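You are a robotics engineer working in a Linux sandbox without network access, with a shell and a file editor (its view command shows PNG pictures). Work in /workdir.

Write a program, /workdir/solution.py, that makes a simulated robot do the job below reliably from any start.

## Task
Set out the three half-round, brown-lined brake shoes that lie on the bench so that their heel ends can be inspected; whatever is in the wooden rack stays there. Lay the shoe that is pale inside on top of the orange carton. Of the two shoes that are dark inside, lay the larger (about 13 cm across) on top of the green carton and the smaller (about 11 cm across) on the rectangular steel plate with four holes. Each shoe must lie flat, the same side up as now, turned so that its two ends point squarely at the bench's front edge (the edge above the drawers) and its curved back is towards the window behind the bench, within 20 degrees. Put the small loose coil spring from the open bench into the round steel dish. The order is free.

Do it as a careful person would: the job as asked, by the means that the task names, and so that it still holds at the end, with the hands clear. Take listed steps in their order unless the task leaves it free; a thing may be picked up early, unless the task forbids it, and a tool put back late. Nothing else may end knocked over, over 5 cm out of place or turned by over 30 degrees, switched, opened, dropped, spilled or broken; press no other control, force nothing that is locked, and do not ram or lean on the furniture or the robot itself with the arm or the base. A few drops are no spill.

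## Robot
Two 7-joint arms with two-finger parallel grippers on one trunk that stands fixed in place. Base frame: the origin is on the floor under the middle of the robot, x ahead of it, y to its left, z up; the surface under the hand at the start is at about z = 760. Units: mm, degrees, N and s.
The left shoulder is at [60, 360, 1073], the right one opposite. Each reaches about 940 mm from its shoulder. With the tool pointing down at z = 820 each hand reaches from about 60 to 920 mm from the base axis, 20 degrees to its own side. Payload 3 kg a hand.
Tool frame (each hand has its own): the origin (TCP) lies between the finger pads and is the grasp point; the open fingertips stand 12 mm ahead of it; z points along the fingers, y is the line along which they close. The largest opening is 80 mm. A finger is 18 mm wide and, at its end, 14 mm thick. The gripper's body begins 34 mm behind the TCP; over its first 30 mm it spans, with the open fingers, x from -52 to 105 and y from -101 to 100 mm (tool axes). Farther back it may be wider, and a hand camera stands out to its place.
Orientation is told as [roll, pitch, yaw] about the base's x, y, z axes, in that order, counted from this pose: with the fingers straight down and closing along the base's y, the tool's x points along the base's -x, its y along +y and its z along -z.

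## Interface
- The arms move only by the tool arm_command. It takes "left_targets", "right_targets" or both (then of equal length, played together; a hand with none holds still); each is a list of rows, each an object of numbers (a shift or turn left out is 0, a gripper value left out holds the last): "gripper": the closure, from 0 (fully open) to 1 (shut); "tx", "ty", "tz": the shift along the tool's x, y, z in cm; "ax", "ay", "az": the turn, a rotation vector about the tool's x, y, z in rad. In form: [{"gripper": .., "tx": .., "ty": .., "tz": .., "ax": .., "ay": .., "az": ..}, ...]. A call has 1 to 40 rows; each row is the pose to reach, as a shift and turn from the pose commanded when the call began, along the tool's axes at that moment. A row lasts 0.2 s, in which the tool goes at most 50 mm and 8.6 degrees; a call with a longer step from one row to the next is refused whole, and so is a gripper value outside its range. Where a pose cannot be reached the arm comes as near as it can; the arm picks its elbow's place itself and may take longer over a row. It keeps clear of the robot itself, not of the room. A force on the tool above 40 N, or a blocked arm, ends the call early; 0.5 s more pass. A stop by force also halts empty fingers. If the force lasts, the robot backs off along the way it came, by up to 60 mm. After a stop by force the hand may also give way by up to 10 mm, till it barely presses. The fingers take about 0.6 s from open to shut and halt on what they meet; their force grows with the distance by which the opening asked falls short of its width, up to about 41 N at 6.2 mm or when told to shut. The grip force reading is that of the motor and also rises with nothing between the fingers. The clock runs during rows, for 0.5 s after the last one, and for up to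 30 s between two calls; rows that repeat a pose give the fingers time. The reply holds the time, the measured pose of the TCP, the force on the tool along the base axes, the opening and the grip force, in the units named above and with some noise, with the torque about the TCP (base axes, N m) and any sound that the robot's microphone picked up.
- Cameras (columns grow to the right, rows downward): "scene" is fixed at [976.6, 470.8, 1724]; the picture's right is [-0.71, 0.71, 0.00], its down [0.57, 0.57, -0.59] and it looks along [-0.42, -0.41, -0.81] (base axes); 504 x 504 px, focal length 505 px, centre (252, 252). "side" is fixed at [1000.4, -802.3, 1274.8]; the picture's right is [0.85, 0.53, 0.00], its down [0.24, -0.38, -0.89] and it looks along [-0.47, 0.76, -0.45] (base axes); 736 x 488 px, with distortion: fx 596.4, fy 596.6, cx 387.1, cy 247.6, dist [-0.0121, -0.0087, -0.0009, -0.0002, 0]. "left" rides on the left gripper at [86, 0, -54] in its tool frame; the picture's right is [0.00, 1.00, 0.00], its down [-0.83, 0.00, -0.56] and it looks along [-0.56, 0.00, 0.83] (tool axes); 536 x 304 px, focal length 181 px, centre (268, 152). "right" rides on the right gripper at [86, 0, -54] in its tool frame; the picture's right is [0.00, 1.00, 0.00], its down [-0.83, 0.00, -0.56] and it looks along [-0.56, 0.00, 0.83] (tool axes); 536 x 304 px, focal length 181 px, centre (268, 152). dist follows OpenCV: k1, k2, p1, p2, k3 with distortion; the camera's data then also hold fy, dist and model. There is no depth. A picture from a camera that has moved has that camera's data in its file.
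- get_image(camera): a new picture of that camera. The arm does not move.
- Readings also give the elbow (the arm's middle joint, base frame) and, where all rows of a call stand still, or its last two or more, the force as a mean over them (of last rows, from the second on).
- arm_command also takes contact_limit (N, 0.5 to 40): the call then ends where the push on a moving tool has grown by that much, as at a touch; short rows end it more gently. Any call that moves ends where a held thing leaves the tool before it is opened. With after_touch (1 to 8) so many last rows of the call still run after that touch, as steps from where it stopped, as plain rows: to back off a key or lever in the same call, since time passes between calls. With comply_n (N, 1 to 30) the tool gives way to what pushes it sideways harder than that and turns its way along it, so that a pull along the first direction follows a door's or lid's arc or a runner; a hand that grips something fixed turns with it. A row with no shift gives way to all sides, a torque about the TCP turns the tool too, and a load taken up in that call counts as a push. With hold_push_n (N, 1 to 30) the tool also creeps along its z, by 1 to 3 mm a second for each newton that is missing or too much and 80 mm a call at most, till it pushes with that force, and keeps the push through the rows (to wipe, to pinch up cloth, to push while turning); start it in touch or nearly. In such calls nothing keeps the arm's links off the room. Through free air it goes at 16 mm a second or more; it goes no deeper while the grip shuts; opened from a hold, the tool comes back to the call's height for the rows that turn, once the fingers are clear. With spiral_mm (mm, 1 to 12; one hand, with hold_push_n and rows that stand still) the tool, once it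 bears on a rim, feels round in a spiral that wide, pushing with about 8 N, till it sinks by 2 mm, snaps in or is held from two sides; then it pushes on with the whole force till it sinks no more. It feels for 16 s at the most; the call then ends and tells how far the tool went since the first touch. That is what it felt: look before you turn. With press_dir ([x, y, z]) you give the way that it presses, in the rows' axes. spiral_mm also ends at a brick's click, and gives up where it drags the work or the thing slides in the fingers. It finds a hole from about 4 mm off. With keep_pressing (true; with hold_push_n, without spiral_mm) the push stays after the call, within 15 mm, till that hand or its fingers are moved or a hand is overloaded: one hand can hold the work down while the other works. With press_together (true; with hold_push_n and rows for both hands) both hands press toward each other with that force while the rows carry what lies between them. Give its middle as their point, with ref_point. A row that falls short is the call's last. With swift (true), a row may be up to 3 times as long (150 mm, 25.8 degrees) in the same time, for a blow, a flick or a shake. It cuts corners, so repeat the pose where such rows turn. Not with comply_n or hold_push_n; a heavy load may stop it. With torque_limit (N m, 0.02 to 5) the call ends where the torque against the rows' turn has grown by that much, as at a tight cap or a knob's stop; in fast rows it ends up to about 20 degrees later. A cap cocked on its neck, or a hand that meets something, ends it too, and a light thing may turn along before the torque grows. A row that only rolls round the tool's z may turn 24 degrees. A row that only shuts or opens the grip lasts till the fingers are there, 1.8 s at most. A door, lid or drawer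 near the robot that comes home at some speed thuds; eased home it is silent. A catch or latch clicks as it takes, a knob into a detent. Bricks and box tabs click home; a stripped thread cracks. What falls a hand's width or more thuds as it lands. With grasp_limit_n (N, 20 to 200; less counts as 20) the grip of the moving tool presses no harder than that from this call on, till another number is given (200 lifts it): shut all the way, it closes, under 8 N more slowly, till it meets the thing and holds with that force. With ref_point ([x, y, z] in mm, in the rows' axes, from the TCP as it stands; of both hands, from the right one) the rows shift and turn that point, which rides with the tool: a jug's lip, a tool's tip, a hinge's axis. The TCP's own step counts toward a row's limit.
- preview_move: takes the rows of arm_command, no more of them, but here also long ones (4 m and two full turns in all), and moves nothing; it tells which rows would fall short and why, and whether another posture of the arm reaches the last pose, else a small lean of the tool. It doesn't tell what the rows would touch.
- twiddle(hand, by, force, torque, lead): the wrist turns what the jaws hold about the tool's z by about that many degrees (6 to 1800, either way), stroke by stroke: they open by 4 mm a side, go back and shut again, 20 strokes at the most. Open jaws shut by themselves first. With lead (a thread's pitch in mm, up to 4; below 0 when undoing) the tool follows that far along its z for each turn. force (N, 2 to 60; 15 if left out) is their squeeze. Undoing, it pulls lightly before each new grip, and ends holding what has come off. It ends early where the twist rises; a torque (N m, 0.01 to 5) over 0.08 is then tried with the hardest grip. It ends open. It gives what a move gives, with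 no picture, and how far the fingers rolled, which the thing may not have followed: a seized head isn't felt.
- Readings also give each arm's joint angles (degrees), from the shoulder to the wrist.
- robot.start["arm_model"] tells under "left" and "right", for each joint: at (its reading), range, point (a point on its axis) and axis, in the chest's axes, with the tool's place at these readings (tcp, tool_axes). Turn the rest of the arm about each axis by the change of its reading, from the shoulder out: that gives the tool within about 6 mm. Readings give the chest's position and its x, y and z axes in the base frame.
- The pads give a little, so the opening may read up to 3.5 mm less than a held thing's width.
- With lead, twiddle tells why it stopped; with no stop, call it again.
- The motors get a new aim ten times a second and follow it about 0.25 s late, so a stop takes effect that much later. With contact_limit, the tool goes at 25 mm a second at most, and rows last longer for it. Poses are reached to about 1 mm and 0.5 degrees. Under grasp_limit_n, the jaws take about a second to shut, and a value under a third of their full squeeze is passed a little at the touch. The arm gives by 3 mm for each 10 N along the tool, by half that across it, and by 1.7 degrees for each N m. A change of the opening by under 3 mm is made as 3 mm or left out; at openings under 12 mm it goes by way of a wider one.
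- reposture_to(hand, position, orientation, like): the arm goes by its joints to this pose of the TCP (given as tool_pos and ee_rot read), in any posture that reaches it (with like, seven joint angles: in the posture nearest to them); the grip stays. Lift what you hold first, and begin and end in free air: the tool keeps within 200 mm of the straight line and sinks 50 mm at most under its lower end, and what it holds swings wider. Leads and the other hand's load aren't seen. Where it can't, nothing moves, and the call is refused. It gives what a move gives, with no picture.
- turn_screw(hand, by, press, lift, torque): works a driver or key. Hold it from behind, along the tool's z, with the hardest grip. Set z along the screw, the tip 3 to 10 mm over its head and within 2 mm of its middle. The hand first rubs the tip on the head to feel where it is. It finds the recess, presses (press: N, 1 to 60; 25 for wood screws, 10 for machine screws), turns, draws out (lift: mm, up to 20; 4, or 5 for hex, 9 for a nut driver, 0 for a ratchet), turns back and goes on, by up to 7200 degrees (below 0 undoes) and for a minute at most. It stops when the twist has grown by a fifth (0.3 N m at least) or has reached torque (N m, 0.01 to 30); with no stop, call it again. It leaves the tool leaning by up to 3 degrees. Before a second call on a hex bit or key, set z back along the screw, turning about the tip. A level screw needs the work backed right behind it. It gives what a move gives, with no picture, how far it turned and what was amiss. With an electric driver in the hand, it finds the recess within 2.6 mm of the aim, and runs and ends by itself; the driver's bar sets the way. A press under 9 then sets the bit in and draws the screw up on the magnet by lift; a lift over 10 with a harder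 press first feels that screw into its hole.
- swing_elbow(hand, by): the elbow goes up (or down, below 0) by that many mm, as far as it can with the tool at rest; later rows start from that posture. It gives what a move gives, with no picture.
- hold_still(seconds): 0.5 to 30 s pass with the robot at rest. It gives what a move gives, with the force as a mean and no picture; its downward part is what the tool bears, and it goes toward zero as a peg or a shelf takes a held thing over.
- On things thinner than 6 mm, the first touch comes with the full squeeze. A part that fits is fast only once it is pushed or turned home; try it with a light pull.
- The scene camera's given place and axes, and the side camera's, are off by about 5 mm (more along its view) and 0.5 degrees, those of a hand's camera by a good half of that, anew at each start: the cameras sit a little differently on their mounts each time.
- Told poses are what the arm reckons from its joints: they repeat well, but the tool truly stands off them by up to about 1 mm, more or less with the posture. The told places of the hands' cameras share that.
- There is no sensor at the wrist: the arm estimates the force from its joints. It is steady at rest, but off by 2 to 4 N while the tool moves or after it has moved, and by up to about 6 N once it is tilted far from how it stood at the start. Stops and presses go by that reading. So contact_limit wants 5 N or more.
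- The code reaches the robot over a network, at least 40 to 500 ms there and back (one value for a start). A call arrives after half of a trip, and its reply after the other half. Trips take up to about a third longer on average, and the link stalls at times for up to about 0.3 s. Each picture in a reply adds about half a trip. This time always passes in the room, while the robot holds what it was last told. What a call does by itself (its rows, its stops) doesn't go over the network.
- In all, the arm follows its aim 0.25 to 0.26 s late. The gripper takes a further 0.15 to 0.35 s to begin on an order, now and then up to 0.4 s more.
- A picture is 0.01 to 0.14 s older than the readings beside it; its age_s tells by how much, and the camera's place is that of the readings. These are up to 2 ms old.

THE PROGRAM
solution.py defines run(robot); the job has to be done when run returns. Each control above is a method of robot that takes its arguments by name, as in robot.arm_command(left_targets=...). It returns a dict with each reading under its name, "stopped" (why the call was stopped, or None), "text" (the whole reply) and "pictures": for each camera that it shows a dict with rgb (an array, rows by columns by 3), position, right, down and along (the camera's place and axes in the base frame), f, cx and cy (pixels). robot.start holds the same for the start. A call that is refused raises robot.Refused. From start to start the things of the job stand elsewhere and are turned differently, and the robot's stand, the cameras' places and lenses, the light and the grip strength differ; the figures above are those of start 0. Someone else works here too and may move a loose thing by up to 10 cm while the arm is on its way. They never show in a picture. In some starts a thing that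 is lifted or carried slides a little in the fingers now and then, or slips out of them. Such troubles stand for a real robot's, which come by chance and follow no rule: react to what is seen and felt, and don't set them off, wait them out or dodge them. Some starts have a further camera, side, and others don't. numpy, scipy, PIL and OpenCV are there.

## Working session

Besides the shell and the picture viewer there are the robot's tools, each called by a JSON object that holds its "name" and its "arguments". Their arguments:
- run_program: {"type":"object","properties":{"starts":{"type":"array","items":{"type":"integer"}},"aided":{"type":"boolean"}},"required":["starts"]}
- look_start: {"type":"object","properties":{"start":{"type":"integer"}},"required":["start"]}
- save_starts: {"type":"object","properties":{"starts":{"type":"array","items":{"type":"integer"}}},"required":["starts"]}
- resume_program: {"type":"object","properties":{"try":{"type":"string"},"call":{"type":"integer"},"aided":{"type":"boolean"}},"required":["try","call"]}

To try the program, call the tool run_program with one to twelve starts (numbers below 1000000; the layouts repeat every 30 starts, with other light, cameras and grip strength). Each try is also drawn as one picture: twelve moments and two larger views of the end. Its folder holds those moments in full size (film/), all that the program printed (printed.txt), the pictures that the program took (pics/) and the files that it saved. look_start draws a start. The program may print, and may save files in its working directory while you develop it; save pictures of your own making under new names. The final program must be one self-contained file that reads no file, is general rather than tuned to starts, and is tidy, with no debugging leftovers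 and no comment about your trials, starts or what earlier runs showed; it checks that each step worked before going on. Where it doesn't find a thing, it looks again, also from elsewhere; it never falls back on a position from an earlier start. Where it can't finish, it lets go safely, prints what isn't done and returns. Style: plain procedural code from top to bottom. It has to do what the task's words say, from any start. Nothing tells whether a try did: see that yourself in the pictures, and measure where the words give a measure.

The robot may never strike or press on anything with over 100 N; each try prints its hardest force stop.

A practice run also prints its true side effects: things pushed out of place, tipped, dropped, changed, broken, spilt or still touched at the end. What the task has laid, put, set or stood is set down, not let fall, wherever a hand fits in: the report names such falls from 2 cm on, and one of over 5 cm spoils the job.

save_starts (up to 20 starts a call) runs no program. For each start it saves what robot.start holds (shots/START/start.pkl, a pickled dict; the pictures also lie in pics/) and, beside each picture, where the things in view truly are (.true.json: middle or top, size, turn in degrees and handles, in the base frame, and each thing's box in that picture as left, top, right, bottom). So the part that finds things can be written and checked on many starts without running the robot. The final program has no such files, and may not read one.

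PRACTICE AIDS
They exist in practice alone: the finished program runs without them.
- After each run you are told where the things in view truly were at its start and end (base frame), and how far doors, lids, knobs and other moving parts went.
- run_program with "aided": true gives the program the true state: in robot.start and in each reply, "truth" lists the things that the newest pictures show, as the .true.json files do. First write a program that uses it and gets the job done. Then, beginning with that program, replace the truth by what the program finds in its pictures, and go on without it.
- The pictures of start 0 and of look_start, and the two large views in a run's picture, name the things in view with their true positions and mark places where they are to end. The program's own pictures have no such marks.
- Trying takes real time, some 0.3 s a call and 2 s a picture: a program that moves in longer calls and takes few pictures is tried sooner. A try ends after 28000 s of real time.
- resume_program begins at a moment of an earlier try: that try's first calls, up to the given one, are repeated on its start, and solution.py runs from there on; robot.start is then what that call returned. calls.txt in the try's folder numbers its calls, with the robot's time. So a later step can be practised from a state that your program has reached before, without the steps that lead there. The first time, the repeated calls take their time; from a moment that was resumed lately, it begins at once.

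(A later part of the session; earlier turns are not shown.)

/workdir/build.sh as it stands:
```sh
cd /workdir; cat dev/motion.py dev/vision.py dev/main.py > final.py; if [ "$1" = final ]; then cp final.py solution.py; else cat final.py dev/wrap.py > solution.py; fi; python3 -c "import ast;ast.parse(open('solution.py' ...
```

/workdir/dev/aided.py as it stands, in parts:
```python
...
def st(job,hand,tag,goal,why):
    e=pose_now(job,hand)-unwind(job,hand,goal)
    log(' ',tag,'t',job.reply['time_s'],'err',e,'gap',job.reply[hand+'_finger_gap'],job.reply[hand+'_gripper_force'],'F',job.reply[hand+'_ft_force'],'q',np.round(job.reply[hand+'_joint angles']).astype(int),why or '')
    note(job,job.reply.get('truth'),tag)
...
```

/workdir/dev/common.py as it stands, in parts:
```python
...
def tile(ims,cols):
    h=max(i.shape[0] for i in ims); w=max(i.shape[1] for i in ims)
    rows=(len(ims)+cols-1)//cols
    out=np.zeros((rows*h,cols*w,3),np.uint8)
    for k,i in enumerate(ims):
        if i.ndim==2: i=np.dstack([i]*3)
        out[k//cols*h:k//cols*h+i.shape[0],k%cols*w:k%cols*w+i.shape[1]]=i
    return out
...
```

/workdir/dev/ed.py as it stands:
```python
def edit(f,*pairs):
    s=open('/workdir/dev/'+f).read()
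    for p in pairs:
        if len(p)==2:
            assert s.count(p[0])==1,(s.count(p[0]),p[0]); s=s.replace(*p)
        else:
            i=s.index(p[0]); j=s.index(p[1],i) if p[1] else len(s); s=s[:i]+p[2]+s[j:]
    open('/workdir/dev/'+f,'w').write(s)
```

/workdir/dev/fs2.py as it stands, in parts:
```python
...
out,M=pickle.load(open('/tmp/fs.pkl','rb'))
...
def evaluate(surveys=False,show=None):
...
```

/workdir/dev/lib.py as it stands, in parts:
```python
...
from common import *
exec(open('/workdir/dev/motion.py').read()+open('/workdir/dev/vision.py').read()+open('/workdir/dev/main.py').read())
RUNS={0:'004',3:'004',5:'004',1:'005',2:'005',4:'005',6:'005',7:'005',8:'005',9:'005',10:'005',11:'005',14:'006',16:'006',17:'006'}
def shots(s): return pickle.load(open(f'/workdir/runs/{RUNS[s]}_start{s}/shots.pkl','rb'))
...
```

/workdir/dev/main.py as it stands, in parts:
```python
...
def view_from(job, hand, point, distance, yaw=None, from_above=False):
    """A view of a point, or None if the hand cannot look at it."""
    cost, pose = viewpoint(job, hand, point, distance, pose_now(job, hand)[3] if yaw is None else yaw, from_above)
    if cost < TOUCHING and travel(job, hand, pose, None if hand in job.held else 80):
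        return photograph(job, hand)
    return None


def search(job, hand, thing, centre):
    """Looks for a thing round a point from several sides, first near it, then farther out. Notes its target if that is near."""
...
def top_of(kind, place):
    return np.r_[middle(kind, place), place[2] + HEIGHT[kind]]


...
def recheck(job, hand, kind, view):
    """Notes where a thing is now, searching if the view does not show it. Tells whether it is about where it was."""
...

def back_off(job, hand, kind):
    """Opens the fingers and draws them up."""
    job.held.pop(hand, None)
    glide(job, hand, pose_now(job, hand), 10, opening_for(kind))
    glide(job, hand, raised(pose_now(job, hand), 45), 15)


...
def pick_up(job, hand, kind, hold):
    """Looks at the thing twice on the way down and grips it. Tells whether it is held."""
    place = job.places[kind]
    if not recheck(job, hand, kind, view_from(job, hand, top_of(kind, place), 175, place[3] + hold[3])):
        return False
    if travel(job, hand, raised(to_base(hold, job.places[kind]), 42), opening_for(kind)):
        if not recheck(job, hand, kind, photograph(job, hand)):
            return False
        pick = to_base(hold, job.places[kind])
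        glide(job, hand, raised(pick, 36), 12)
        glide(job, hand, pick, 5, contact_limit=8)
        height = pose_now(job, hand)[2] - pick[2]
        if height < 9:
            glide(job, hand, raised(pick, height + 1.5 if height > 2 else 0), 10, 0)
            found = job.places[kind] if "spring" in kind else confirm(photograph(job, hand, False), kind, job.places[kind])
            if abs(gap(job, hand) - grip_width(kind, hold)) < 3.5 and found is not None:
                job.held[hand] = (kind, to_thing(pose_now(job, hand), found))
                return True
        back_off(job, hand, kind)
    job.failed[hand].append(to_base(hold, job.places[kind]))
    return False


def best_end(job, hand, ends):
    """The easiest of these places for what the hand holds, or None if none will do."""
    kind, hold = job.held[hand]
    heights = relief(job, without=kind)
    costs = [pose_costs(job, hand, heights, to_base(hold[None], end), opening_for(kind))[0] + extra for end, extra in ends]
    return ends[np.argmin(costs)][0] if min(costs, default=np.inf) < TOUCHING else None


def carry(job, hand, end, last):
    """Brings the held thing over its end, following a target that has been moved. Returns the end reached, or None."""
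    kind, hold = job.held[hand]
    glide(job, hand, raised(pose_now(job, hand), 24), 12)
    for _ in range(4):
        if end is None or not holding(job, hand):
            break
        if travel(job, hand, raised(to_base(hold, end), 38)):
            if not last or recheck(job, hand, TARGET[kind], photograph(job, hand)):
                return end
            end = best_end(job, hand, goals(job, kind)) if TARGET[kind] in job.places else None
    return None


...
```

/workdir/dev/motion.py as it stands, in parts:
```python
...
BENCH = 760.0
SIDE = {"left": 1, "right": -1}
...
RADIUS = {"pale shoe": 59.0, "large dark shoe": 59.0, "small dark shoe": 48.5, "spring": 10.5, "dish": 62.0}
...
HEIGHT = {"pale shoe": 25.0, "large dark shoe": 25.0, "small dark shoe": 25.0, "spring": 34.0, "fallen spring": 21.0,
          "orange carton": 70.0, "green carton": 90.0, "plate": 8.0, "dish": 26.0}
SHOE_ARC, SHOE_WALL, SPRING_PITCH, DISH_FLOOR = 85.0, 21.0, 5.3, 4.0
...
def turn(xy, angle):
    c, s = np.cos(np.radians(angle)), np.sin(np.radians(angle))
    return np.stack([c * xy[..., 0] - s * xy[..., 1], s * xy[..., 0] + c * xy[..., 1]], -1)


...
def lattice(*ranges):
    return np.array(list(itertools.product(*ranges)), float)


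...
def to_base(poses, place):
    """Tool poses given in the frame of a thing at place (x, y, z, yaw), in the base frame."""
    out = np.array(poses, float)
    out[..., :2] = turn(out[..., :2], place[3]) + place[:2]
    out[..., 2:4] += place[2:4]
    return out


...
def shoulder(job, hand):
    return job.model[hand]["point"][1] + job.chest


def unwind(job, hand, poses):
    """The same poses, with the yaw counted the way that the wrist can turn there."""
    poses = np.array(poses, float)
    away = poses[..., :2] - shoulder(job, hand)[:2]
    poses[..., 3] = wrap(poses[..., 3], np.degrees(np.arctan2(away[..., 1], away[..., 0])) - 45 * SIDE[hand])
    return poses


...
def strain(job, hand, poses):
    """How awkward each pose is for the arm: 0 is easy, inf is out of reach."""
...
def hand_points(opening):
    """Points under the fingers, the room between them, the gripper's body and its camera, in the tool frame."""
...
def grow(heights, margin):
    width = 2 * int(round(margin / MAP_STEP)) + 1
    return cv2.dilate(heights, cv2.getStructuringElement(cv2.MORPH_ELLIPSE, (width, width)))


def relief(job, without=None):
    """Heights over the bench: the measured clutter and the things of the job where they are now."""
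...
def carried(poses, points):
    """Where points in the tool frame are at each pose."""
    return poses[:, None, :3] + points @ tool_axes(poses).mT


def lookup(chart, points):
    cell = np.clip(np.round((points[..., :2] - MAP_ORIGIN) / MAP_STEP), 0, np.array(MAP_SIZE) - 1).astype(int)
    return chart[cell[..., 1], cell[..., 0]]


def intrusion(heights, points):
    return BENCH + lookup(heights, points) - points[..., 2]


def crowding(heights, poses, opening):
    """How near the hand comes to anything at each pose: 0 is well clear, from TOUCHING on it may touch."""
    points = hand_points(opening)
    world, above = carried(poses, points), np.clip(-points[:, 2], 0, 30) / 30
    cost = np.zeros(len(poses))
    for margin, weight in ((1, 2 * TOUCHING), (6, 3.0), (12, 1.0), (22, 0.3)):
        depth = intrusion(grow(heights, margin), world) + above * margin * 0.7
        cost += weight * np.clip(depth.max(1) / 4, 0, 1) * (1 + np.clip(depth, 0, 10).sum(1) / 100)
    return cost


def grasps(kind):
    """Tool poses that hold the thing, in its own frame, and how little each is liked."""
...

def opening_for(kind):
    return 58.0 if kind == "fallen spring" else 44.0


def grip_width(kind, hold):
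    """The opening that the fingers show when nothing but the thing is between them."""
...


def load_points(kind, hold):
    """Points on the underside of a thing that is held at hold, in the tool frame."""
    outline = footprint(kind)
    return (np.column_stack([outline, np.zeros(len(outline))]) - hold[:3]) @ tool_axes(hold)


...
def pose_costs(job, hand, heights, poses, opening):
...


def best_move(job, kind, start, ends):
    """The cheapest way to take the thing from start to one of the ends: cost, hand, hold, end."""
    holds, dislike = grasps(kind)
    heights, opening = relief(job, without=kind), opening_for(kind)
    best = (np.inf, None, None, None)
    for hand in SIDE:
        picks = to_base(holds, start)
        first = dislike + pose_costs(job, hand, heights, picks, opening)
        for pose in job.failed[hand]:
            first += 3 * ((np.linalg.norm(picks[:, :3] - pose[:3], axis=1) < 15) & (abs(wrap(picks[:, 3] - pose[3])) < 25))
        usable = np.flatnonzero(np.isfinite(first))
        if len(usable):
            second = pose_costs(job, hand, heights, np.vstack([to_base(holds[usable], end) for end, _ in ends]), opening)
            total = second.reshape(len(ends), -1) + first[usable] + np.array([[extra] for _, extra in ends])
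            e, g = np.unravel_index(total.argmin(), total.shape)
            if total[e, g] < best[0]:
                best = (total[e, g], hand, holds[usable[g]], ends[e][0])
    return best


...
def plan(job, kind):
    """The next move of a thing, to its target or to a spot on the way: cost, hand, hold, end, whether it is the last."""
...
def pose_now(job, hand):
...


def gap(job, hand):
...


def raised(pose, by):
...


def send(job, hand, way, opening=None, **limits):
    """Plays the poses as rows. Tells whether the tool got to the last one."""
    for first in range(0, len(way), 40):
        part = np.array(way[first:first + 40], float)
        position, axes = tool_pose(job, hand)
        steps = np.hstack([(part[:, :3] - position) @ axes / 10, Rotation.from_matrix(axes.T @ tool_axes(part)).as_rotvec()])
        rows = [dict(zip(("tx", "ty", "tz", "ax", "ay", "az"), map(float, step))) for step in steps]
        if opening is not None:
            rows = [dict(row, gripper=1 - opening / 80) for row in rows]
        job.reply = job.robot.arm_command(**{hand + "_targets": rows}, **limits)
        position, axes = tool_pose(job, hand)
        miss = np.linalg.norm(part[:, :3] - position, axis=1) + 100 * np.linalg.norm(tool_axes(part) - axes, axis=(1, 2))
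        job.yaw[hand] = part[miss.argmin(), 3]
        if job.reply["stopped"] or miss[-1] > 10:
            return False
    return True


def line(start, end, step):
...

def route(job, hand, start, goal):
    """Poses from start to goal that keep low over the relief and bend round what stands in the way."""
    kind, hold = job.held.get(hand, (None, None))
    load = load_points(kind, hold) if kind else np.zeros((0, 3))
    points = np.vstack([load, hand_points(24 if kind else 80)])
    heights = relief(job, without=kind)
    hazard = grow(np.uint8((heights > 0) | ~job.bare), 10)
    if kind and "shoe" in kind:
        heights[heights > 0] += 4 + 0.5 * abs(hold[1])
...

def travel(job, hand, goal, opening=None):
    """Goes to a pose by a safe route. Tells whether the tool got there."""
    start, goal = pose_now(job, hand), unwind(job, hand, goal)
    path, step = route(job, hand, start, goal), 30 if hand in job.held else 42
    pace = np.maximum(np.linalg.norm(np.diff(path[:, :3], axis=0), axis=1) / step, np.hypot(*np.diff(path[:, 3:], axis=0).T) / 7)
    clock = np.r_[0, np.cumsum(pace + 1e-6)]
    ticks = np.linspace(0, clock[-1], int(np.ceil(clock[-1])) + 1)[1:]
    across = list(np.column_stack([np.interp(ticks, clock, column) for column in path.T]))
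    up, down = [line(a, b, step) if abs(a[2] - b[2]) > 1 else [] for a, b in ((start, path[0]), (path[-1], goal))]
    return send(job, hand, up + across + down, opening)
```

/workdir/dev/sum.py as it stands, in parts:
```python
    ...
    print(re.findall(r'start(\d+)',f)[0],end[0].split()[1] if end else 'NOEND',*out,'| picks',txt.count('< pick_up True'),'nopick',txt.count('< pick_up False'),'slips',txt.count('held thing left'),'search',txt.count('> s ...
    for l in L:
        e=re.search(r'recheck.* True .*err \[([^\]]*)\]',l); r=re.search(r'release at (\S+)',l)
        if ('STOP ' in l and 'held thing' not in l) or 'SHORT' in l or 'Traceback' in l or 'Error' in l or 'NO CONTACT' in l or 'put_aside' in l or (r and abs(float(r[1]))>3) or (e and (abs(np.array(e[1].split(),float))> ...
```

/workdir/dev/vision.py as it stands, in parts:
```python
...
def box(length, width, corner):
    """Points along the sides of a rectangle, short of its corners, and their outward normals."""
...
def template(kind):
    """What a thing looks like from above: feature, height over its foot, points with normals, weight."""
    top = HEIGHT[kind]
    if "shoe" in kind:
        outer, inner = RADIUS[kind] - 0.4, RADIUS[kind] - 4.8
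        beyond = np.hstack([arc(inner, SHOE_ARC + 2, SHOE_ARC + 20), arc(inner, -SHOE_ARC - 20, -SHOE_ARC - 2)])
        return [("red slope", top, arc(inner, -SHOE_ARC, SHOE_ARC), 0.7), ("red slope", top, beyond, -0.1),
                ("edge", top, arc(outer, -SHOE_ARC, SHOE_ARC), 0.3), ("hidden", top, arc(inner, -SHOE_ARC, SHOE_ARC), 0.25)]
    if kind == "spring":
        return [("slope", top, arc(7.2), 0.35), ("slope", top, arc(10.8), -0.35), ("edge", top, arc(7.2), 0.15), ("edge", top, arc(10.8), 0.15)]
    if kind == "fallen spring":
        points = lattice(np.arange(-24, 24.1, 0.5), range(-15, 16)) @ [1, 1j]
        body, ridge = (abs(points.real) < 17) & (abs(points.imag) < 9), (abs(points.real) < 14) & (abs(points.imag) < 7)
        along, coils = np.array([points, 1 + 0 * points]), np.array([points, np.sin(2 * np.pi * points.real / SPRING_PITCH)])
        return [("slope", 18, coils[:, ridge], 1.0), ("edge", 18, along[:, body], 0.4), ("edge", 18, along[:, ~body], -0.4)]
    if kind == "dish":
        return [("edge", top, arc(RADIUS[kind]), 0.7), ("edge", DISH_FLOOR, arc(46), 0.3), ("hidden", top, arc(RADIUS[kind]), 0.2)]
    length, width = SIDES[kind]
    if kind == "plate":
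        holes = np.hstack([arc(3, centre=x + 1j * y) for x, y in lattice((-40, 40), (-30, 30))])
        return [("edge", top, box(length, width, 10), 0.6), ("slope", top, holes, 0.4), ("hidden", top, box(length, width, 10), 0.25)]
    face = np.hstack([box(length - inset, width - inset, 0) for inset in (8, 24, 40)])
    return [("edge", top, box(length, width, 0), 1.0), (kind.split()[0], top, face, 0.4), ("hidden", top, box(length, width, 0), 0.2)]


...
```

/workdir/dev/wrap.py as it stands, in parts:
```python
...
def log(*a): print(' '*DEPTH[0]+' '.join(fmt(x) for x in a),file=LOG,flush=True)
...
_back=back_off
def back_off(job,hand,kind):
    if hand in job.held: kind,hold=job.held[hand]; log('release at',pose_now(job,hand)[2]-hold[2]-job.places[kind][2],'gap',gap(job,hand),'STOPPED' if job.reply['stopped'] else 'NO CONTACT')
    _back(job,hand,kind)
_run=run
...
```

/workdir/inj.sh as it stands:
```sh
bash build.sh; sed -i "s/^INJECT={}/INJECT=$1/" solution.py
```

View /tmp/a.png

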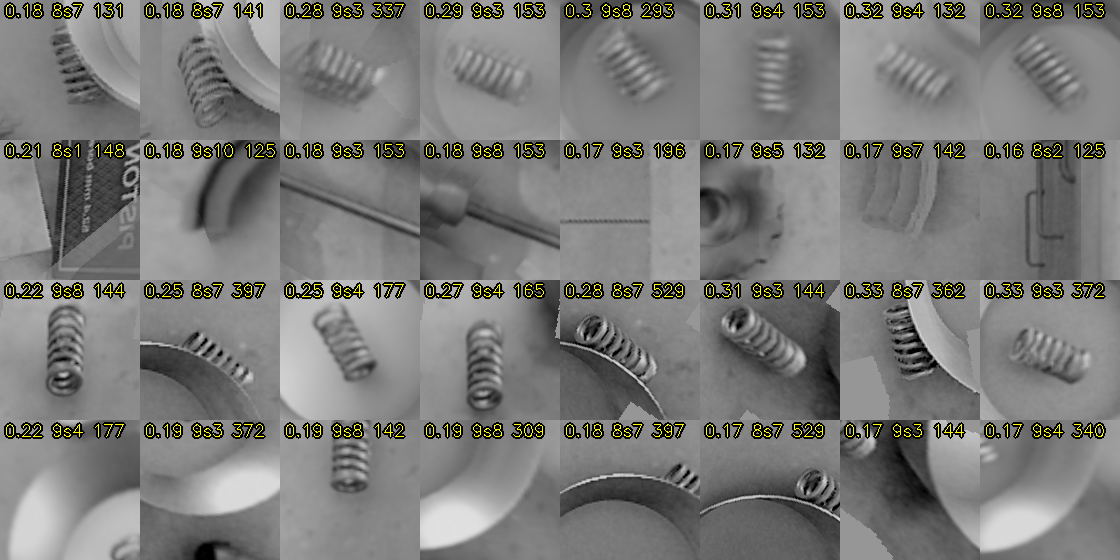

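```bash
cd /workdir/dev && cat > fs3.py <<'E'
from fs2 import *
old=lib.template
def mk(w1,w2,w3,hw,h,hl=14,pitch=5.3):
    def t(kind):
        points = lattice(np.arange(-24, 24.1, 0.5), range(-15, 16)) @ [1, 1j]
        body, ridge = (abs(points.real) < 17) & (abs(points.imag) < 9), (abs(points.real) < hl) & (abs(points.imag) < hw)
        along, coils = np.array([points, 1 + 0 * points]), np.array([points, np.sin(2 * np.pi * points.real / pitch)])
        P=[("slope", h, coils[:, ridge], w1), ("edge", h, along[:, body], w2), ("edge", h, along[:, ~body], -w2)]
        if w3: P.append(("slope",12,box(34,21,3),w3))
        return P
    return t
A=[(1,.4,0,4,20),(1.3,.2,0,4,20),(1.3,.2,0,4,19),(1.3,.2,.2,4,20),(1.3,.2,0,5,20,14,5.1),(1.3,.2,0,5,20,14,5.5),(1.3,.2,0,5,20,16.5),(1.3,.2,0,5,20)]
for a in A[int(sys.argv[1])::2]:
    lib.template=mk(*a); print(a); evaluate()
E
(OMP_NUM_THREADS=1 python3 fs3.py 0 > /tmp/o0 & OMP_NUM_THREADS=1 python3 fs3.py 1 > /tmp/o1; wait); cat /tmp/o0 /tmp/o1 | sed 's/ 0\./ ./g'
```

```text
(1, .4, 0, 4, 20)
search true .11 .16 .24 .26 .27 .29 .3 .3 .3 .31 .38 .48 | wrong .23 .21 .19 .19 .18 .18 | err rms [1.9 2.1 7.6]
single true .25 .3 .34 .34 .34 .34 .35 .35 .35 .36 .37 .38 .4 .41 | wrong .23 .2 .19 .19 .19 .18 | err rms [2.5 3.3 5.7]
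(1.3, .2, 0, 4, 19)
search true .2 .23 .32 .34 .35 .36 .36 .37 .38 .39 .44 .52 | wrong .26 .25 .2 .2 .19 .18 | err rms [1.8 1.7 4.7]
single true .3 .33 .37 .39 .39 .4 .41 .41 .41 .41 .41 .44 .45 .45 | wrong .21 .2 .19 .19 .18 .16 | err rms [3.5 2.4 4.5]
(1.3, .2, 0, 5, 20, 14, 5.1)
search true .13 .17 .25 .25 .26 .27 .29 .3 .3 .34 .39 .49 | wrong .23 .2 .18 .17 .17 .16 | err rms [2.1 2.  5.4]
single true .3 .31 .32 .36 .37 .38 .38 .4 .4 .41 .43 .44 .45 .46 | wrong .19 .19 .18 .17 .16 .15 | err rms [3.5 2.9 6.9]
(1.3, .2, 0, 5, 20, 16.5)
search true .12 .18 .24 .25 .25 .26 .27 .28 .31 .31 .36 .47 | wrong .24 .21 .16 .16 .16 .15 | err rms [1.6 1.6 4.6]
single true .26 .28 .3 .31 .33 .35 .35 .35 .37 .38 .38 .39 .4 .41 | wrong .16 .13 .13 .12 .11 | err rms [2.8 2.6 4.4]
(1.3, .2, 0, 4, 20)
search true .12 .19 .26 .28 .3 .3 .32 .34 .34 .35 .41 .52 | wrong .26 .25 .21 .2 .19 .18 | err rms [2.1 2.4 9.5]
single true .28 .33 .38 .39 .39 .39 .4 .4 .4 .4 .42 .43 .46 .46 | wrong .21 .2 .2 .19 .19 .19 | err rms [2.2 1.8 3.7]
(1.3, .2, .2, 4, 20)
search true .13 .2 .27 .28 .31 .32 .33 .33 .36 .38 .4 .53 | wrong .27 .26 .22 .22 .2 .2 | err rms [2.1 2.3 7.7]
single true .34 .34 .37 .37 .38 .39 .39 .41 .42 .42 .44 .46 .49 .49 | wrong .25 .22 .21 .21 .21 .2 | err rms [3.  3.1 3.5]
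(1.3, .2, 0, 5, 20, 14, 5.5)
search true .1 .18 .23 .23 .27 .28 .28 .3 .32 .33 .36 .49 | wrong .28 .27 .21 .2 .2 .2 | err rms [3.6 1.6 3.9]
single true .29 .3 .31 .31 .31 .33 .35 .36 .36 .36 .37 .37 .38 .39 | wrong .21 .2 .2 .19 .18 .18 | err rms [3.7 1.6 3.4]
(1.3, .2, 0, 5, 20)
search true .11 .17 .25 .26 .28 .29 .3 .33 .33 .34 .39 .5 | wrong .26 .23 .21 .19 .18 .18 | err rms [1.8 1.6 4.2]
single true .26 .32 .34 .35 .36 .36 .36 .37 .39 .4 .4 .43 .44 .44 | wrong .2 .2 .2 .18 .18 .17 | err rms [1.4 2.  4.9]
```

```bash
cd /workdir/dev && sed -i 's/^A=.*/A=[(1.3,.2,0,4,18,16.5),(1.3,.2,0,4,17,16.5),(1.3,.2,0,6,17,16.5),(1.3,.2,0,4,18,16.5,5.15),(1.3,.2,.15,4,18,16.5),(1.3,.2,0,6,16,16.5)]/' fs3.py; (OMP_NUM_THREADS=1 python3 fs3.py 0 > /tmp/o0 & OMP_NUM_THREADS=1 python3 fs3.py 1 > /tmp/o1; wait); cat /tmp/o0 /tmp/o1 | sed 's/ 0\./ ./g'
```

```text
(1.3, .2, 0, 4, 18, 16.5)
search true .24 .26 .32 .34 .34 .36 .36 .37 .4 .4 .41 .49 | wrong .23 .23 .17 .17 .16 .15 | err rms [1.7 2.2 4.6]
single true .29 .34 .35 .35 .37 .39 .39 .4 .4 .41 .41 .42 .43 .43 | wrong .21 .16 .14 .13 .13 | err rms [2.3 2.  6.3]
(1.3, .2, 0, 6, 17, 16.5)
search true .2 .23 .28 .31 .33 .34 .35 .35 .36 .38 .39 .42 | wrong .21 .17 .17 .14 .14 .14 | err rms [1.7 2.6 4.7]
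single true .25 .26 .3 .32 .33 .33 .35 .35 .36 .38 .39 .39 .39 .4 | wrong .16 .14 .13 .11 .11 | err rms [2.3 2.  4.6]
(1.3, .2, .15, 4, 18, 16.5)
search true .24 .28 .31 .35 .36 .36 .37 .38 .39 .4 .4 .5 | wrong .24 .24 .18 .18 .18 .17 | err rms [2.1 2.2 4. ]
single true .34 .34 .38 .39 .39 .4 .4 .41 .41 .41 .41 .42 .44 .45 | wrong .22 | err rms [2.8 2.4 4.8]
(1.3, .2, 0, 4, 17, 16.5)
search true .22 .27 .3 .35 .35 .37 .38 .39 .39 .4 .41 .45 | wrong .23 .22 .18 .16 .15 .15 | err rms [1.7 3.3 4.1]
single true .3 .34 .37 .38 .38 .39 .4 .4 .4 .4 .42 .42 .43 .43 | wrong .19 .14 .14 | err rms [2.1 2.4 6.1]
(1.3, .2, 0, 4, 18, 16.5, 5.15)
search true .24 .24 .28 .31 .33 .33 .34 .37 .37 .39 .39 .48 | wrong .2 .18 .18 .16 .15 .15 | err rms [2.1 2.7 5. ]
single true .29 .31 .33 .36 .37 .39 .4 .41 .41 .42 .42 .42 .42 .43 | wrong .21 .16 .14 | err rms [3.8 2.7 6.3]
(1.3, .2, 0, 6, 16, 16.5)
search true .15 .2 .27 .28 .32 .32 .34 .36 .37 .37 .38 .39 | wrong .21 .17 .17 .16 .15 .14 | err rms [2.1 2.9 5.1]
single true .25 .28 .31 .33 .34 .34 .34 .38 .38 .39 .39 .4 .41 .42 | wrong .14 .11 | err rms [2.3 2.2 5.5]
```

```bash
cd /workdir && python3 - <<'E'
import sys; sys.path.insert(0,'dev')
from ed import edit
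edit('vision.py',
('(abs(points.real) < 14) & (abs(points.imag) < 7)','(abs(points.real) < 16.5) & (abs(points.imag) < 4)'),
('coils[:, ridge], 1.0), ("edge", 18, along[:, body], 0.4), ("edge", 18, along[:, ~body], -0.4)]','coils[:, ridge], 1.2), ("edge", 18, along[:, body], 0.18), ("edge", 18, along[:, ~body], -0.18)]'))
edit('motion.py',
('def opening_for(kind):','def load_points','''def grip_width(kind, holds):
    """The opening that the fingers show when nothing but the thing is between them."""
    by_its_ends = (kind == "fallen spring") & (abs(np.sin(np.radians(holds[..., 3]))) > 0.7)
    return np.where(by_its_ends, HEIGHT["spring"] - 1.5, SHOE_WALL if "shoe" in kind else 2 * RADIUS["spring"] - 1.5)


def opening_for(kind, holds):
    return grip_width(kind, holds) + 23


'''),
('''    points = hand_points(opening)
    world, above = carried(poses, points), np.clip(-points[:, 2], 0, 30) / 30
''','''    shut = hand_points(0)
    world = carried(poses, shut + np.reshape(opening, (-1, 1, 1)) * (hand_points(1) - shut))
    above = np.clip(-shut[:, 2], 0, 30) / 30
'''),
('opening_for(kind)\n','opening_for(kind, holds)\n'),
('''            second = pose_costs(job, hand, heights, np.vstack([to_base(holds[usable], end) for end, _ in ends]), opening)
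''','''            puts = np.vstack([to_base(holds[usable], end) for end, _ in ends])
            second = pose_costs(job, hand, heights, puts, np.tile(opening[usable], len(ends)))
'''),
('def route(job, hand, start, goal):','def travel(','''def clearance(kind):
    """How high the hand, or what it holds, passes over the bench."""
    return 14 if kind is None else 28 if "shoe" in kind else 10


def route(job, hand, start, goal):
    """Poses from start to goal that keep low over the relief, bend round what stands in the way and stay within reach."""
    kind, hold = job.held.get(hand, (None, None))
    load = load_points(kind, hold) if kind else np.zeros((0, 3))
    points = np.vstack([load, hand_points(gap(job, hand) if kind else 80)])
    heights = relief(job, without=kind)
    hazard = grow(np.uint8((heights > 0) | ~job.bare), 10)
    if kind:
        heights[heights > 0] += 4 + 0.5 * abs(hold[1]) if "shoe" in kind else 10
    wide = grow(heights, 16)
    narrow = np.maximum(np.minimum(wide, 115), grow(heights, 5))
    part = np.linspace(0, 1, len(line(start, goal, 10)) + 1)[:, None]
    away = np.array([start[:2], goal[:2]]) - shoulder(job, hand)[:2]
    outward = np.diff(np.hypot(*away.T))[0]
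    direct = start + part * (goal - start)
    direct[:, 3:] = start[3:] + part ** (0.6 if outward > 150 else 1.6 if outward < -150 else 1) * (goal - start)[3:]
    if kind:
        direct[:, 2] = BENCH + hold[2]
    aside, inward = np.r_[turn((goal - start)[:2], 90), 0, 0, 0], np.r_[-away.mean(0), 0, 0, 0]
    options = []
    for bow, swerve, tuck in lattice((0, -0.08, 0.08, -0.18, 0.18, -0.3, 0.3), (0, -0.08, 0.08), (0, 0.08, 0.2)):
        path = direct + (aside * bow + inward * tuck) * np.sin(np.pi * part) + aside * swerve * np.sin(2 * np.pi * part)
        world = carried(path, points)
        cost = np.clip(intrusion(wide, world).max(1), 0, None).mean() / 40 + abs(bow) + abs(swerve) + 4 * tuck
        options.append((cost + (2 * lookup(hazard, world[:, :len(load)]).mean() if kind else 0), path))
    paths = [path for _, path in sorted(options, key=lambda option: option[0])]
    path = next((path for path in paths if (strain(job, hand, path[2:-2:2]) < 5).all()), paths[0])
    floor = path[:, 2] + np.clip(intrusion(narrow, carried(path, points)).max(1) + clearance(kind), 0, None)
    run = np.r_[0, np.cumsum(np.linalg.norm(np.diff(path[:, [0, 1, 3]], axis=0) * [1, 1, 2], axis=1))]
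    path[:, 2] = (floor - 0.9 * np.clip(abs(run[:, None] - run) - 20, 0, None)).max(1)
    return path


'''),
)
edit('main.py',
('def back_off(job, hand, kind):','def back_off(job, hand, opening):'),
('10, opening_for(kind))','10, opening)'),
('''    place = job.places[kind]
    if not recheck(job, hand, kind, view_from(job, hand, top_of(kind, place), 175, place[3] + hold[3])):
        return False
''','''    place, opening = job.places[kind], opening_for(kind, hold)
    view = view_from(job, hand, top_of(kind, place), 175, place[3] + hold[3])
    if view is not None and not recheck(job, hand, kind, view):
        return False
'''),
('42), opening_for(kind)):','42), opening):'),
('''                return True
        back_off(job, hand, kind)''','''                return True
        back_off(job, hand, opening)'''),
('    back_off(job, hand, kind)\n    return True','    back_off(job, hand, opening_for(kind, hold))\n    return True'),
('end), opening_for(kind))','end), opening_for(kind, hold))'),
('raised(pose_now(job, hand), 24), 12)','raised(pose_now(job, hand), clearance(kind)), 12)'),
)
edit('wrap.py',("def back_off(job,hand,kind):\n    if hand in job.held: kind,","def back_off(job,hand,op):\n    if hand in job.held: kind,"),('_back(job,hand,kind)','_back(job,hand,op)'))
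E
cd dev; cat > r1.py <<'E'
from lib import *
S,m,c=pickle.load(open('/workdir/runs/009_start10/shots.pkl','rb')); st=load(0); M=np.load('/workdir/runs/009_start10/map.npz')
model = {hand: {key: np.array(value, float) for key, value in st["arm_model"][hand].items()} for hand in SIDE}
job=SimpleNamespace(model=model,chest=np.array(st['chest position']),clutter=M['clutter'].astype(np.float32),bare=M['bare'],held={},places=[e for e in S if e['n']>210][0]['places'],failed={h:[] for h in SIDE},heading=0,reply={'left_finger_gap':21,'right_finger_gap':21})
print(strain(job,'right',np.zeros((0,5))).shape)
for h,a,b in [('right',[790,-489,899,0,25],[872,-454,899,-185,25]),('right',[790,-380,893,0,20],[837,-385,883,146,12]),('left',[765,123,824,0,10],[825,82,894,187,25]),('left',[765,123,824,0,10],[770,123,824,0,10])]:
    t=time.time(); p=route(job,h,np.array(a,float),np.array(b,float)); print(round(time.time()-t,2),p[len(p)//2].round(),strain(job,h,p)[::6].round(1))
t=time.time(); job.places['fallen spring']=np.array([*job.places['dish'][:2]+[-69,0],760,90]); print(plan(job,'fallen spring'),time.time()-t)
job.places['fallen spring']=np.array([*job.places['dish'][:2]+[-14,0],764,90]); print(plan(job,'fallen spring'))
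E
python3 r1.py; python3 -c "
from fs2 import *
evaluate(True)"
```

```text
(0,)
1.04 [ 831. -472.  904.  -92.   25.] [inf inf inf inf inf inf 2.  0.4 0.  1.2 inf inf inf]
0.63 [ 663. -378.  889.   74.   16.] [inf  0.  0.  0.  0.  0.  0.  0.  0.  0.]
1.07 [795. 102. 863.  94.  18.] [0.4 0.8 0.9 0.8 0.4 0.  0.  1.3 inf inf inf inf inf]
0.02 [770. 123. 824.   0.  10.] [0.4]
(np.float64(22.08132650072467), 'left', array([9.18485099e-16, 5.00000000e+00, 1.45000000e+01, 2.70000000e+02,
       0.00000000e+00]), array([592.,  96., 760.,   0.]), False) 5.24907112121582
(np.float64(90.37414650072466), 'left', array([-9.18485099e-16, -5.00000000e+00,  1.45000000e+01,  2.70000000e+02,
        0.00000000e+00]), array([592.,  96., 760.,   0.]), False)
survey true 0.32 0.34 | wrong 0.23 0.21 0.18 0.17 0.16 0.15 | err rms [2.2 3.2 1.8]
```

```bash
cd /workdir/dev && python3 - <<'E'
exec(open('r1.py').read().split("print(strain")[0])
for h,a,b in [('right',[770,-470,899,0,25],[872,-454,899,-185,25]),('left',[765,123,824,0,10],[825,82,894,187,25])]:
    a=np.array(a,float); b=unwind(job,h,b); t=time.time(); p=route(job,h,a,b); print(round(time.time()-t,2),p[len(p)//2].round(),strain(job,h,p)[::6].round(1))
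job.places.pop('spring'); k='fallen spring'; job.places[k]=np.array([*job.places['dish'][:2]+[-69,0],760,90])
H,d=grasps(k); P=to_base(H,job.places[k]); c=crowding(relief(job,k),P,opening_for(k,H)); s=strain(job,'left',unwind(job,'left',P))
for i in np.argsort(c+s+d)[:4]: print(H[i].round(1),c[i].round(1),s[i].round(1),d[i].round(1))
print(plan(job,k))
E
```

```text
1.12 [ 821. -462.  899.   87.   25.] [inf inf inf inf 1.5 0.3 0.  0.  0.  0.  0.  0. ]
0.34 [736. 123. 863. -86.  18.] [0.4 0.1 0.  0.  0.  0.  0.  0.  0.  0.  0.  0. ]
[  0.    5.   17.2 270.   25. ] 3.1 1.0 2.8
[ 0.   5.  14.5 90.   0. ] 7.1 0.0 1.1
[  0.    5.   14.5 270.    0. ] 7.1 0.0 1.1
[  0.    5.   16.7 270.   18. ] 6.3 0.0 2.3
(np.float64(11.96537661864727), 'left', array([9.18485099e-16, 5.00000000e+00, 1.71792578e+01, 2.70000000e+02,
       2.50000000e+01]), array([592.,  96., 760.,   0.]), False)
```

```bash
cd /workdir && python3 - <<'E'
import sys; sys.path.insert(0,'dev')
from ed import edit
edit('motion.py',
('''    paths = [path for _, path in sorted(options, key=lambda option: option[0])]
    path = next((path for path in paths if (strain(job, hand, path[2:-2:2]) < 5).all()), paths[0])
''','''    fewest = np.inf
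    for _, option in sorted(options, key=lambda option: option[0]):
        awkward = (strain(job, hand, option[2:-2:2]) > 5).sum() if fewest else 0
        if awkward < fewest:
            fewest, path = awkward, option
'''))
edit('sum.py',("(e and (abs(np.array(e[1].split(),float))>[5,5,3,9]).any())","(e and (abs(np.array(e[1].split(),float))>[6,6,5,7]).any())"),
("('STOP ' in l and 'held thing' not in l)","('STOP ' in l and 'held thing' not in l and 'INJ' not in l)"),
("    for l in L:\n","    shown=0\n    for l in L:\n        if shown>5: break\n"),
("print('   ',l.strip()[:175])","print('   ',l.strip()[:150]); shown+=1"))
E
cat > dev/drops.py <<'E'
import sys,re,glob
for f in sorted(glob.glob(f'/workdir/runs/{sys.argv[1]}_start*/log.txt')):
    L=open(f).read().splitlines(); out=[]
    for i,l in enumerate(L):
        if 'STOP' in l and ('INJ' in l or 'held thing' in l):
            at=re.search(r'\[([^\]]*)\]',l)[1].split()
            j=next((j for j in range(i,len(L)) if '< search' in L[j]),None)
            if j is None: continue
            m=L[j-1]; k=re.search(r'identify (.*?) (True|False)',m); p=re.search(r'\[([^\]]*)\]',m); tilt=re.search(r'tilt (\S+)',m)
            if not k or not p: out.append('?'); continue
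            q=p[1].split(); d=((float(q[0])-float(at[0]))**2+(float(q[1])-float(at[1]))**2)**.5
            out.append(f"{'i' if 'INJ' in l else 'REAL '}{k[1].split()[0]}@{at[2]}"+(f'>{d:.0f}mm' if 'spring' in k[1] else '')+('' if k[2]=='True' else f' LOST{q}')+(f' T{tilt[1]}' if tilt and 'shoe' in k[1] and float(tilt[1])>2 else '')+(f' z{q[2]}' if q[2]!='760' else ''))
    print(re.findall(r'start(\d+)',f)[0],', '.join(out))
E
bash inj.sh "{'spring':2,'large dark shoe':1,'pale shoe':1,'small dark shoe':1}"
```

```text
1073 solution.py
```

{"name": "run_program", "arguments": {"starts": [12,13,15,18,19,10], "aided": true}}

```text
start 12: the program ran to its end; ended at 395 s after 271 calls; force stops 0; side effects: clutch spring was let fall 4 cm into its place; picture: runs/010_start12/film.png
truly, at the start (base frame, mm): large aluminium brake shoe middle [540.0, 209.0, 772.0], turned 81.0 degrees; brake shoes carton middle [586.0, -178.0, 795.0], turned 38.0 degrees; oily iron brake shoe middle [584.0, 8.0, 772.0], turned -8.0 degrees; piston kit carton middle [622.0, -382.0, 805.0], turned 10.0 degrees; small iron brake shoe middle [580.0, 374.0, 772.0], turned 40.0 degrees; sump plate middle [698.0, 227.0, 764.0], turned -138.0 degrees; clutch spring middle [664.0, 104.0, 777.0], turned -34.0 degrees; steel parts dish middle [913.0, 261.0, 773.0], turned 22.0 degrees; thrust plate middle [750.0, -140.0, 763.0], turned -90.0 degrees; short black screwdriver middle [869.0, 464.0, 771.0], turned 21.0 degrees; dark oily rag middle [786.0, 547.0, 770.0], its own corners [[749.0, 593.0, 769.0], [762.0, 504.0, 760.0], [871.0, 494.0, 760.0], [851.0, 588.0, 760.0]], 56% lying open; drive sprocket middle [770.0, -20.0, 764.0], turned -90.0 degrees; piston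 middle [790.0, 80.0, 782.0], turned -90.0 degrees
truly, at the end (base frame, mm): large aluminium brake shoe middle [578.0, -181.0, 842.0], turned -91.0 degrees; brake shoes carton middle [582.0, -180.0, 795.0], turned 36.0 degrees; oily iron brake shoe middle [621.0, -387.0, 862.0], turned -97.0 degrees; piston kit carton middle [622.0, -382.0, 805.0], turned 10.0 degrees; small iron brake shoe middle [695.0, 226.0, 780.0], turned -91.0 degrees; sump plate middle [698.0, 227.0, 764.0], turned -138.0 degrees; clutch spring middle [881.0, 240.0, 781.0], turned 144.0 degrees; steel parts dish middle [913.0, 261.0, 773.0], turned 22.0 degrees; alternator pulley middle [447.0, 916.0, 878.0], turned to -0.0 degrees (shut 0.0, open 360.0)
truly, parts that move: alternator pulley turns from 0 (shut) to 360 (open) degrees: -0 at the start, -0 to -0 on the way, -0 at the end; degreaser spray bottle trigger turns from 0 (shut) to 20 (open) degrees: -0 at the start, -0 to -0 on the way, -0 at the end; carton flap turns from 0 (shut) to 150 (open) degrees: -0 at the start, -0 to -0 on the way, -0 at the end; top drawer slides from 0 (shut) to 340 (open) mm: 0 at the start, 0 to 0 on the way, 0 at the end; right cupboard door turns from 0 (shut) to 100 (open) degrees: 0 at the start, 0 to 0 on the way, 0 at the end

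start 13: the program ran to its end; ended at 973 s after 682 calls; force stops 0; side effects: none; picture: runs/010_start13/film.png
truly, at the start (base frame, mm): large aluminium brake shoe middle [595.0, 218.0, 772.0], turned -180.0 degrees; brake shoes carton middle [525.0, -275.0, 795.0], turned -112.0 degrees; oily iron brake shoe middle [607.0, -85.0, 772.0], turned -178.0 degrees; piston kit carton middle [745.0, -353.0, 805.0], turned 150.0 degrees; small iron brake shoe middle [615.0, 337.0, 772.0], turned -180.0 degrees; sump plate middle [625.0, 125.0, 764.0], turned -95.0 degrees; clutch spring middle [885.0, 328.0, 777.0], turned -76.0 degrees; steel parts dish middle [625.0, 446.0, 773.0], turned -173.0 degrees; thrust plate middle [750.0, -140.0, 763.0], turned -90.0 degrees; drive sprocket middle [770.0, -20.0, 764.0], turned -90.0 degrees
truly, at the end (base frame, mm): large aluminium brake shoe middle [522.0, -273.0, 842.0], turned -87.0 degrees; brake shoes carton middle [525.0, -275.0, 795.0], turned -112.0 degrees; oily iron brake shoe middle [838.0, -264.0, 787.0], turned -55.0 degrees; piston kit carton middle [745.0, -353.0, 805.0], turned 151.0 degrees; small iron brake shoe middle [622.0, 122.0, 780.0], turned -94.0 degrees; sump plate middle [625.0, 125.0, 764.0], turned -95.0 degrees; clutch spring middle [626.0, 447.0, 781.0], turned 90.0 degrees; steel parts dish middle [625.0, 446.0, 773.0], turned -172.0 degrees; alternator pulley middle [447.0, 916.0, 878.0], turned to -0.0 degrees (shut 0.0, open 360.0)
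truly, parts that move: alternator pulley turns from 0 (shut) to 360 (open) degrees: -0 at the start, -0 to -0 on the way, -0 at the end; degreaser spray bottle trigger turns from 0 (shut) to 20 (open) degrees: -0 at the start, -0 to -0 on the way, -0 at the end; carton flap turns from 0 (shut) to 150 (open) degrees: -0 at the start, -0 to -0 on the way, -0 at the end; top drawer slides from 0 (shut) to 340 (open) mm: 0 at the start, 0 to 0 on the way, 0 at the end; vice jaw slides from 0 (shut) to 80 (open) mm: -0 at the start, -0 to -0 on the way, -0 at the end
Not done: the large dark shoe is not laid out on the green carton.

start 15: the program ran to its end; ended at 488 s after 346 calls; force stops 0; side effects: none; picture: runs/010_start15/film.png
truly, at the start (base frame, mm): large aluminium brake shoe middle [520.0, 24.0, 772.0], turned -67.0 degrees; brake shoes carton middle [524.0, -447.0, 795.0], turned -168.0 degrees; oily iron brake shoe middle [558.0, -214.0, 772.0], turned -5.0 degrees; piston kit carton middle [730.0, -452.0, 805.0], turned 122.0 degrees; small iron brake shoe middle [541.0, 255.0, 772.0], turned -65.0 degrees; sump plate middle [686.0, 95.0, 764.0], turned 170.0 degrees; clutch spring middle [444.0, 74.0, 777.0], turned -27.0 degrees; steel parts dish middle [720.0, 240.0, 773.0], turned -90.0 degrees; thrust plate middle [700.0, -240.0, 763.0], turned -90.0 degrees; piston middle [740.0, -20.0, 782.0], turned -90.0 degrees; drive sprocket middle [720.0, -120.0, 764.0], turned -90.0 degrees; grease tin middle [890.0, -360.0, 780.0], turned -90.0 degrees; short black screwdriver middle [819.0, 364.0, 771.0], turned 21.0 degrees
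truly, at the end (base frame, mm): large aluminium brake shoe middle [523.0, -460.0, 842.0], turned -92.0 degrees; brake shoes carton middle [524.0, -447.0, 795.0], turned -168.0 degrees; oily iron brake shoe middle [728.0, -453.0, 862.0], turned -90.0 degrees; piston kit carton middle [730.0, -452.0, 805.0], turned 122.0 degrees; small iron brake shoe middle [683.0, 93.0, 780.0], turned -91.0 degrees; sump plate middle [686.0, 95.0, 764.0], turned 170.0 degrees; clutch spring middle [717.0, 241.0, 774.0], turned -70.0 degrees; steel parts dish middle [721.0, 240.0, 773.0], turned -90.0 degrees; alternator pulley middle [397.0, 816.0, 878.0], turned to -0.0 degrees (shut 0.0, open 360.0); alternator middle [408.0, 820.0, 812.0], turned -68.0 degrees; dark oily rag middle [736.0, 447.0, 770.0], its own corners [[699.0, 493.0, 769.0], [711.0, 404.0, 760.0], [821.0, 394.0, 760.0], [801.0, 488.0, 760.0]], 56% lying open
truly, parts that move: alternator pulley turns from 0 (shut) to 360 (open) degrees: -0 at the start, -0 to -0 on the way, -0 at the end; degreaser spray bottle trigger turns from 0 (shut) to 20 (open) degrees: -0 at the start, -0 to -0 on the way, -0 at the end; carton flap turns from 0 (shut) to 150 (open) degrees: -0 at the start, -0 to -0 on the way, -0 at the end; top drawer slides from 0 (shut) to 340 (open) mm: 0 at the start, 0 to 0 on the way, 0 at the end

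start 18: the program ran to its end; ended at 535 s after 335 calls; force stops 0; side effects: none; picture: runs/010_start18/film.png
truly, at the start (base frame, mm): large aluminium brake shoe middle [545.0, 292.0, 772.0], turned 33.0 degrees; brake shoes carton middle [645.0, -272.0, 795.0], turned 1.0 degrees; oily iron brake shoe middle [573.0, -23.0, 772.0], turned -100.0 degrees; piston kit carton middle [782.0, -414.0, 805.0], turned -81.0 degrees; small iron brake shoe middle [565.0, 445.0, 772.0], turned -167.0 degrees; sump plate middle [757.0, 188.0, 764.0], turned 176.0 degrees; clutch spring middle [639.0, 174.0, 777.0], turned 71.0 degrees; steel parts dish middle [770.0, 340.0, 773.0], turned -90.0 degrees; thrust plate middle [750.0, -140.0, 763.0], turned -90.0 degrees; drive sprocket middle [770.0, -20.0, 764.0], turned -90.0 degrees; piston middle [790.0, 80.0, 782.0], turned -90.0 degrees
truly, at the end (base frame, mm): large aluminium brake shoe middle [644.0, -274.0, 842.0], turned 94.0 degrees; brake shoes carton middle [646.0, -275.0, 795.0], turned -1.0 degrees; oily iron brake shoe middle [781.0, -414.0, 862.0], turned -89.0 degrees; piston kit carton middle [782.0, -414.0, 805.0], turned -81.0 degrees; small iron brake shoe middle [754.0, 186.0, 780.0], turned -89.0 degrees; sump plate middle [757.0, 188.0, 764.0], turned 176.0 degrees; clutch spring middle [765.0, 341.0, 774.0], turned 90.0 degrees; steel parts dish middle [770.0, 340.0, 773.0], turned -90.0 degrees; alternator pulley middle [447.0, 916.0, 878.0], turned to -0.0 degrees (shut 0.0, open 360.0)
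truly, parts that move: alternator pulley turns from 0 (shut) to 360 (open) degrees: -0 at the start, -0 to -0 on the way, -0 at the end; degreaser spray bottle trigger turns from 0 (shut) to 20 (open) degrees: -0 at the start, -0 to -0 on the way, -0 at the end; carton flap turns from 0 (shut) to 150 (open) degrees: -0 at the start, -0 to -0 on the way, -0 at the end; top drawer slides from 0 (shut) to 340 (open) mm: 0 at the start, 0 to 0 on the way, 0 at the end; right cupboard door turns from 0 (shut) to 100 (open) degrees: 0 at the start, 0 to 0 on the way, 0 at the end

start 19: the program ran to its end; ended at 530 s after 358 calls; force stops 0; side effects: none; picture: runs/010_start19/film.png
truly, at the start (base frame, mm): large aluminium brake shoe middle [688.0, 127.0, 772.0], turned -41.0 degrees; brake shoes carton middle [596.0, -413.0, 795.0], turned 146.0 degrees; oily iron brake shoe middle [638.0, -64.0, 772.0], turned -148.0 degrees; piston kit carton middle [867.0, -348.0, 805.0], turned -47.0 degrees; small iron brake shoe middle [653.0, 280.0, 772.0], turned 14.0 degrees; sump plate middle [889.0, 158.0, 764.0], turned 102.0 degrees; clutch spring middle [546.0, 266.0, 777.0], turned -38.0 degrees; steel parts dish middle [820.0, 290.0, 773.0], turned -90.0 degrees; thrust plate middle [800.0, -190.0, 763.0], turned -90.0 degrees; piston middle [840.0, 30.0, 782.0], turned -90.0 degrees; short black screwdriver middle [919.0, 414.0, 771.0], turned 21.0 degrees; drive sprocket middle [820.0, -70.0, 764.0], turned -90.0 degrees
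truly, at the end (base frame, mm): large aluminium brake shoe middle [594.0, -413.0, 842.0], turned -91.0 degrees; brake shoes carton middle [596.0, -413.0, 795.0], turned 146.0 degrees; oily iron brake shoe middle [864.0, -347.0, 862.0], turned -87.0 degrees; piston kit carton middle [867.0, -348.0, 805.0], turned -47.0 degrees; small iron brake shoe middle [887.0, 159.0, 780.0], turned -84.0 degrees; sump plate middle [889.0, 158.0, 764.0], turned 102.0 degrees; clutch spring middle [821.0, 292.0, 781.0], turned 133.0 degrees; steel parts dish middle [820.0, 290.0, 773.0], turned -90.0 degrees; alternator pulley middle [497.0, 866.0, 878.0], turned to -0.0 degrees (shut 0.0, open 360.0); alternator middle [508.0, 870.0, 812.0], turned -68.0 degrees
truly, parts that move: alternator pulley turns from 0 (shut) to 360 (open) degrees: -0 at the start, -0 to -0 on the way, -0 at the end; degreaser spray bottle trigger turns from 0 (shut) to 20 (open) degrees: -0 at the start, -0 to -0 on the way, -0 at the end; carton flap turns from 0 (shut) to 150 (open) degrees: -0 at the start, -0 to -0 on the way, -0 at the end; right cupboard door turns from 0 (shut) to 100 (open) degrees: 0 at the start, 0 to 0 on the way, 0 at the end

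start 10: the program ran to its end; ended at 1001 s after 649 calls; force stops 0; side effects: shelf shoe was dropped, not set down; brake shoe was dropped, not set down; large aluminium brake shoe was let fall 9 cm into its place; picture: runs/010_start10/film.png
truly, at the start (base frame, mm): large aluminium brake shoe middle [637.0, 231.0, 772.0], turned 89.0 degrees; brake shoes carton middle [605.0, -429.0, 795.0], turned 93.0 degrees; oily iron brake shoe middle [657.0, -19.0, 772.0], turned 172.0 degrees; piston kit carton middle [816.0, -543.0, 805.0], turned 112.0 degrees; small iron brake shoe middle [623.0, 364.0, 772.0], turned 118.0 degrees; sump plate middle [809.0, 147.0, 764.0], turned 2.0 degrees; clutch spring middle [787.0, 46.0, 777.0], turned 94.0 degrees; steel parts dish middle [820.0, 290.0, 773.0], turned -90.0 degrees; thrust plate middle [800.0, -190.0, 763.0], turned -90.0 degrees; piston middle [840.0, 30.0, 782.0], turned -90.0 degrees; short black screwdriver middle [919.0, 414.0, 771.0], turned 21.0 degrees; dark oily rag middle [836.0, 497.0, 770.0], its own corners [[799.0, 543.0, 769.0], [812.0, 454.0, 760.0], [921.0, 444.0, 760.0], [901.0, 538.0, 760.0]], 56% lying open; drive sprocket middle [820.0, -70.0, 764.0], turned -90.0 degrees
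truly, at the end (base frame, mm): large aluminium brake shoe middle [598.0, -332.0, 787.0], turned -171.0 degrees; brake shoes carton middle [605.0, -431.0, 795.0], turned 93.0 degrees; oily iron brake shoe middle [832.0, -493.0, 772.0], turned -23.0 degrees; piston kit carton middle [808.0, -550.0, 805.0], turned 115.0 degrees; small iron brake shoe middle [808.0, 145.0, 780.0], turned -90.0 degrees; sump plate middle [809.0, 147.0, 764.0], turned 2.0 degrees; clutch spring middle [820.0, 292.0, 774.0], turned 70.0 degrees; steel parts dish middle [820.0, 292.0, 773.0], turned -90.0 degrees; alternator pulley middle [497.0, 866.0, 878.0], turned to -0.0 degrees (shut 0.0, open 360.0); alternator middle [508.0, 870.0, 812.0], turned -68.0 degrees
truly, parts that move: alternator pulley turns from 0 (shut) to 360 (open) degrees: -0 at the start, -0 to -0 on the way, -0 at the end; degreaser spray bottle trigger turns from 0 (shut) to 20 (open) degrees: -0 at the start, -0 to -0 on the way, -0 at the end; carton flap turns from 0 (shut) to 150 (open) degrees: -0 at the start, -0 to -0 on the way, -0 at the end; top drawer slides from 0 (shut) to 340 (open) mm: 0 at the start, 0 to 0 on the way, 0 at the end; right cupboard door turns from 0 (shut) to 100 (open) degrees: 0 at the start, 0 to 0 on the way, 0 at the end
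Not done: the large dark shoe is not laid out on the green carton.
Not done: the pale shoe is not laid out on the orange carton.
```

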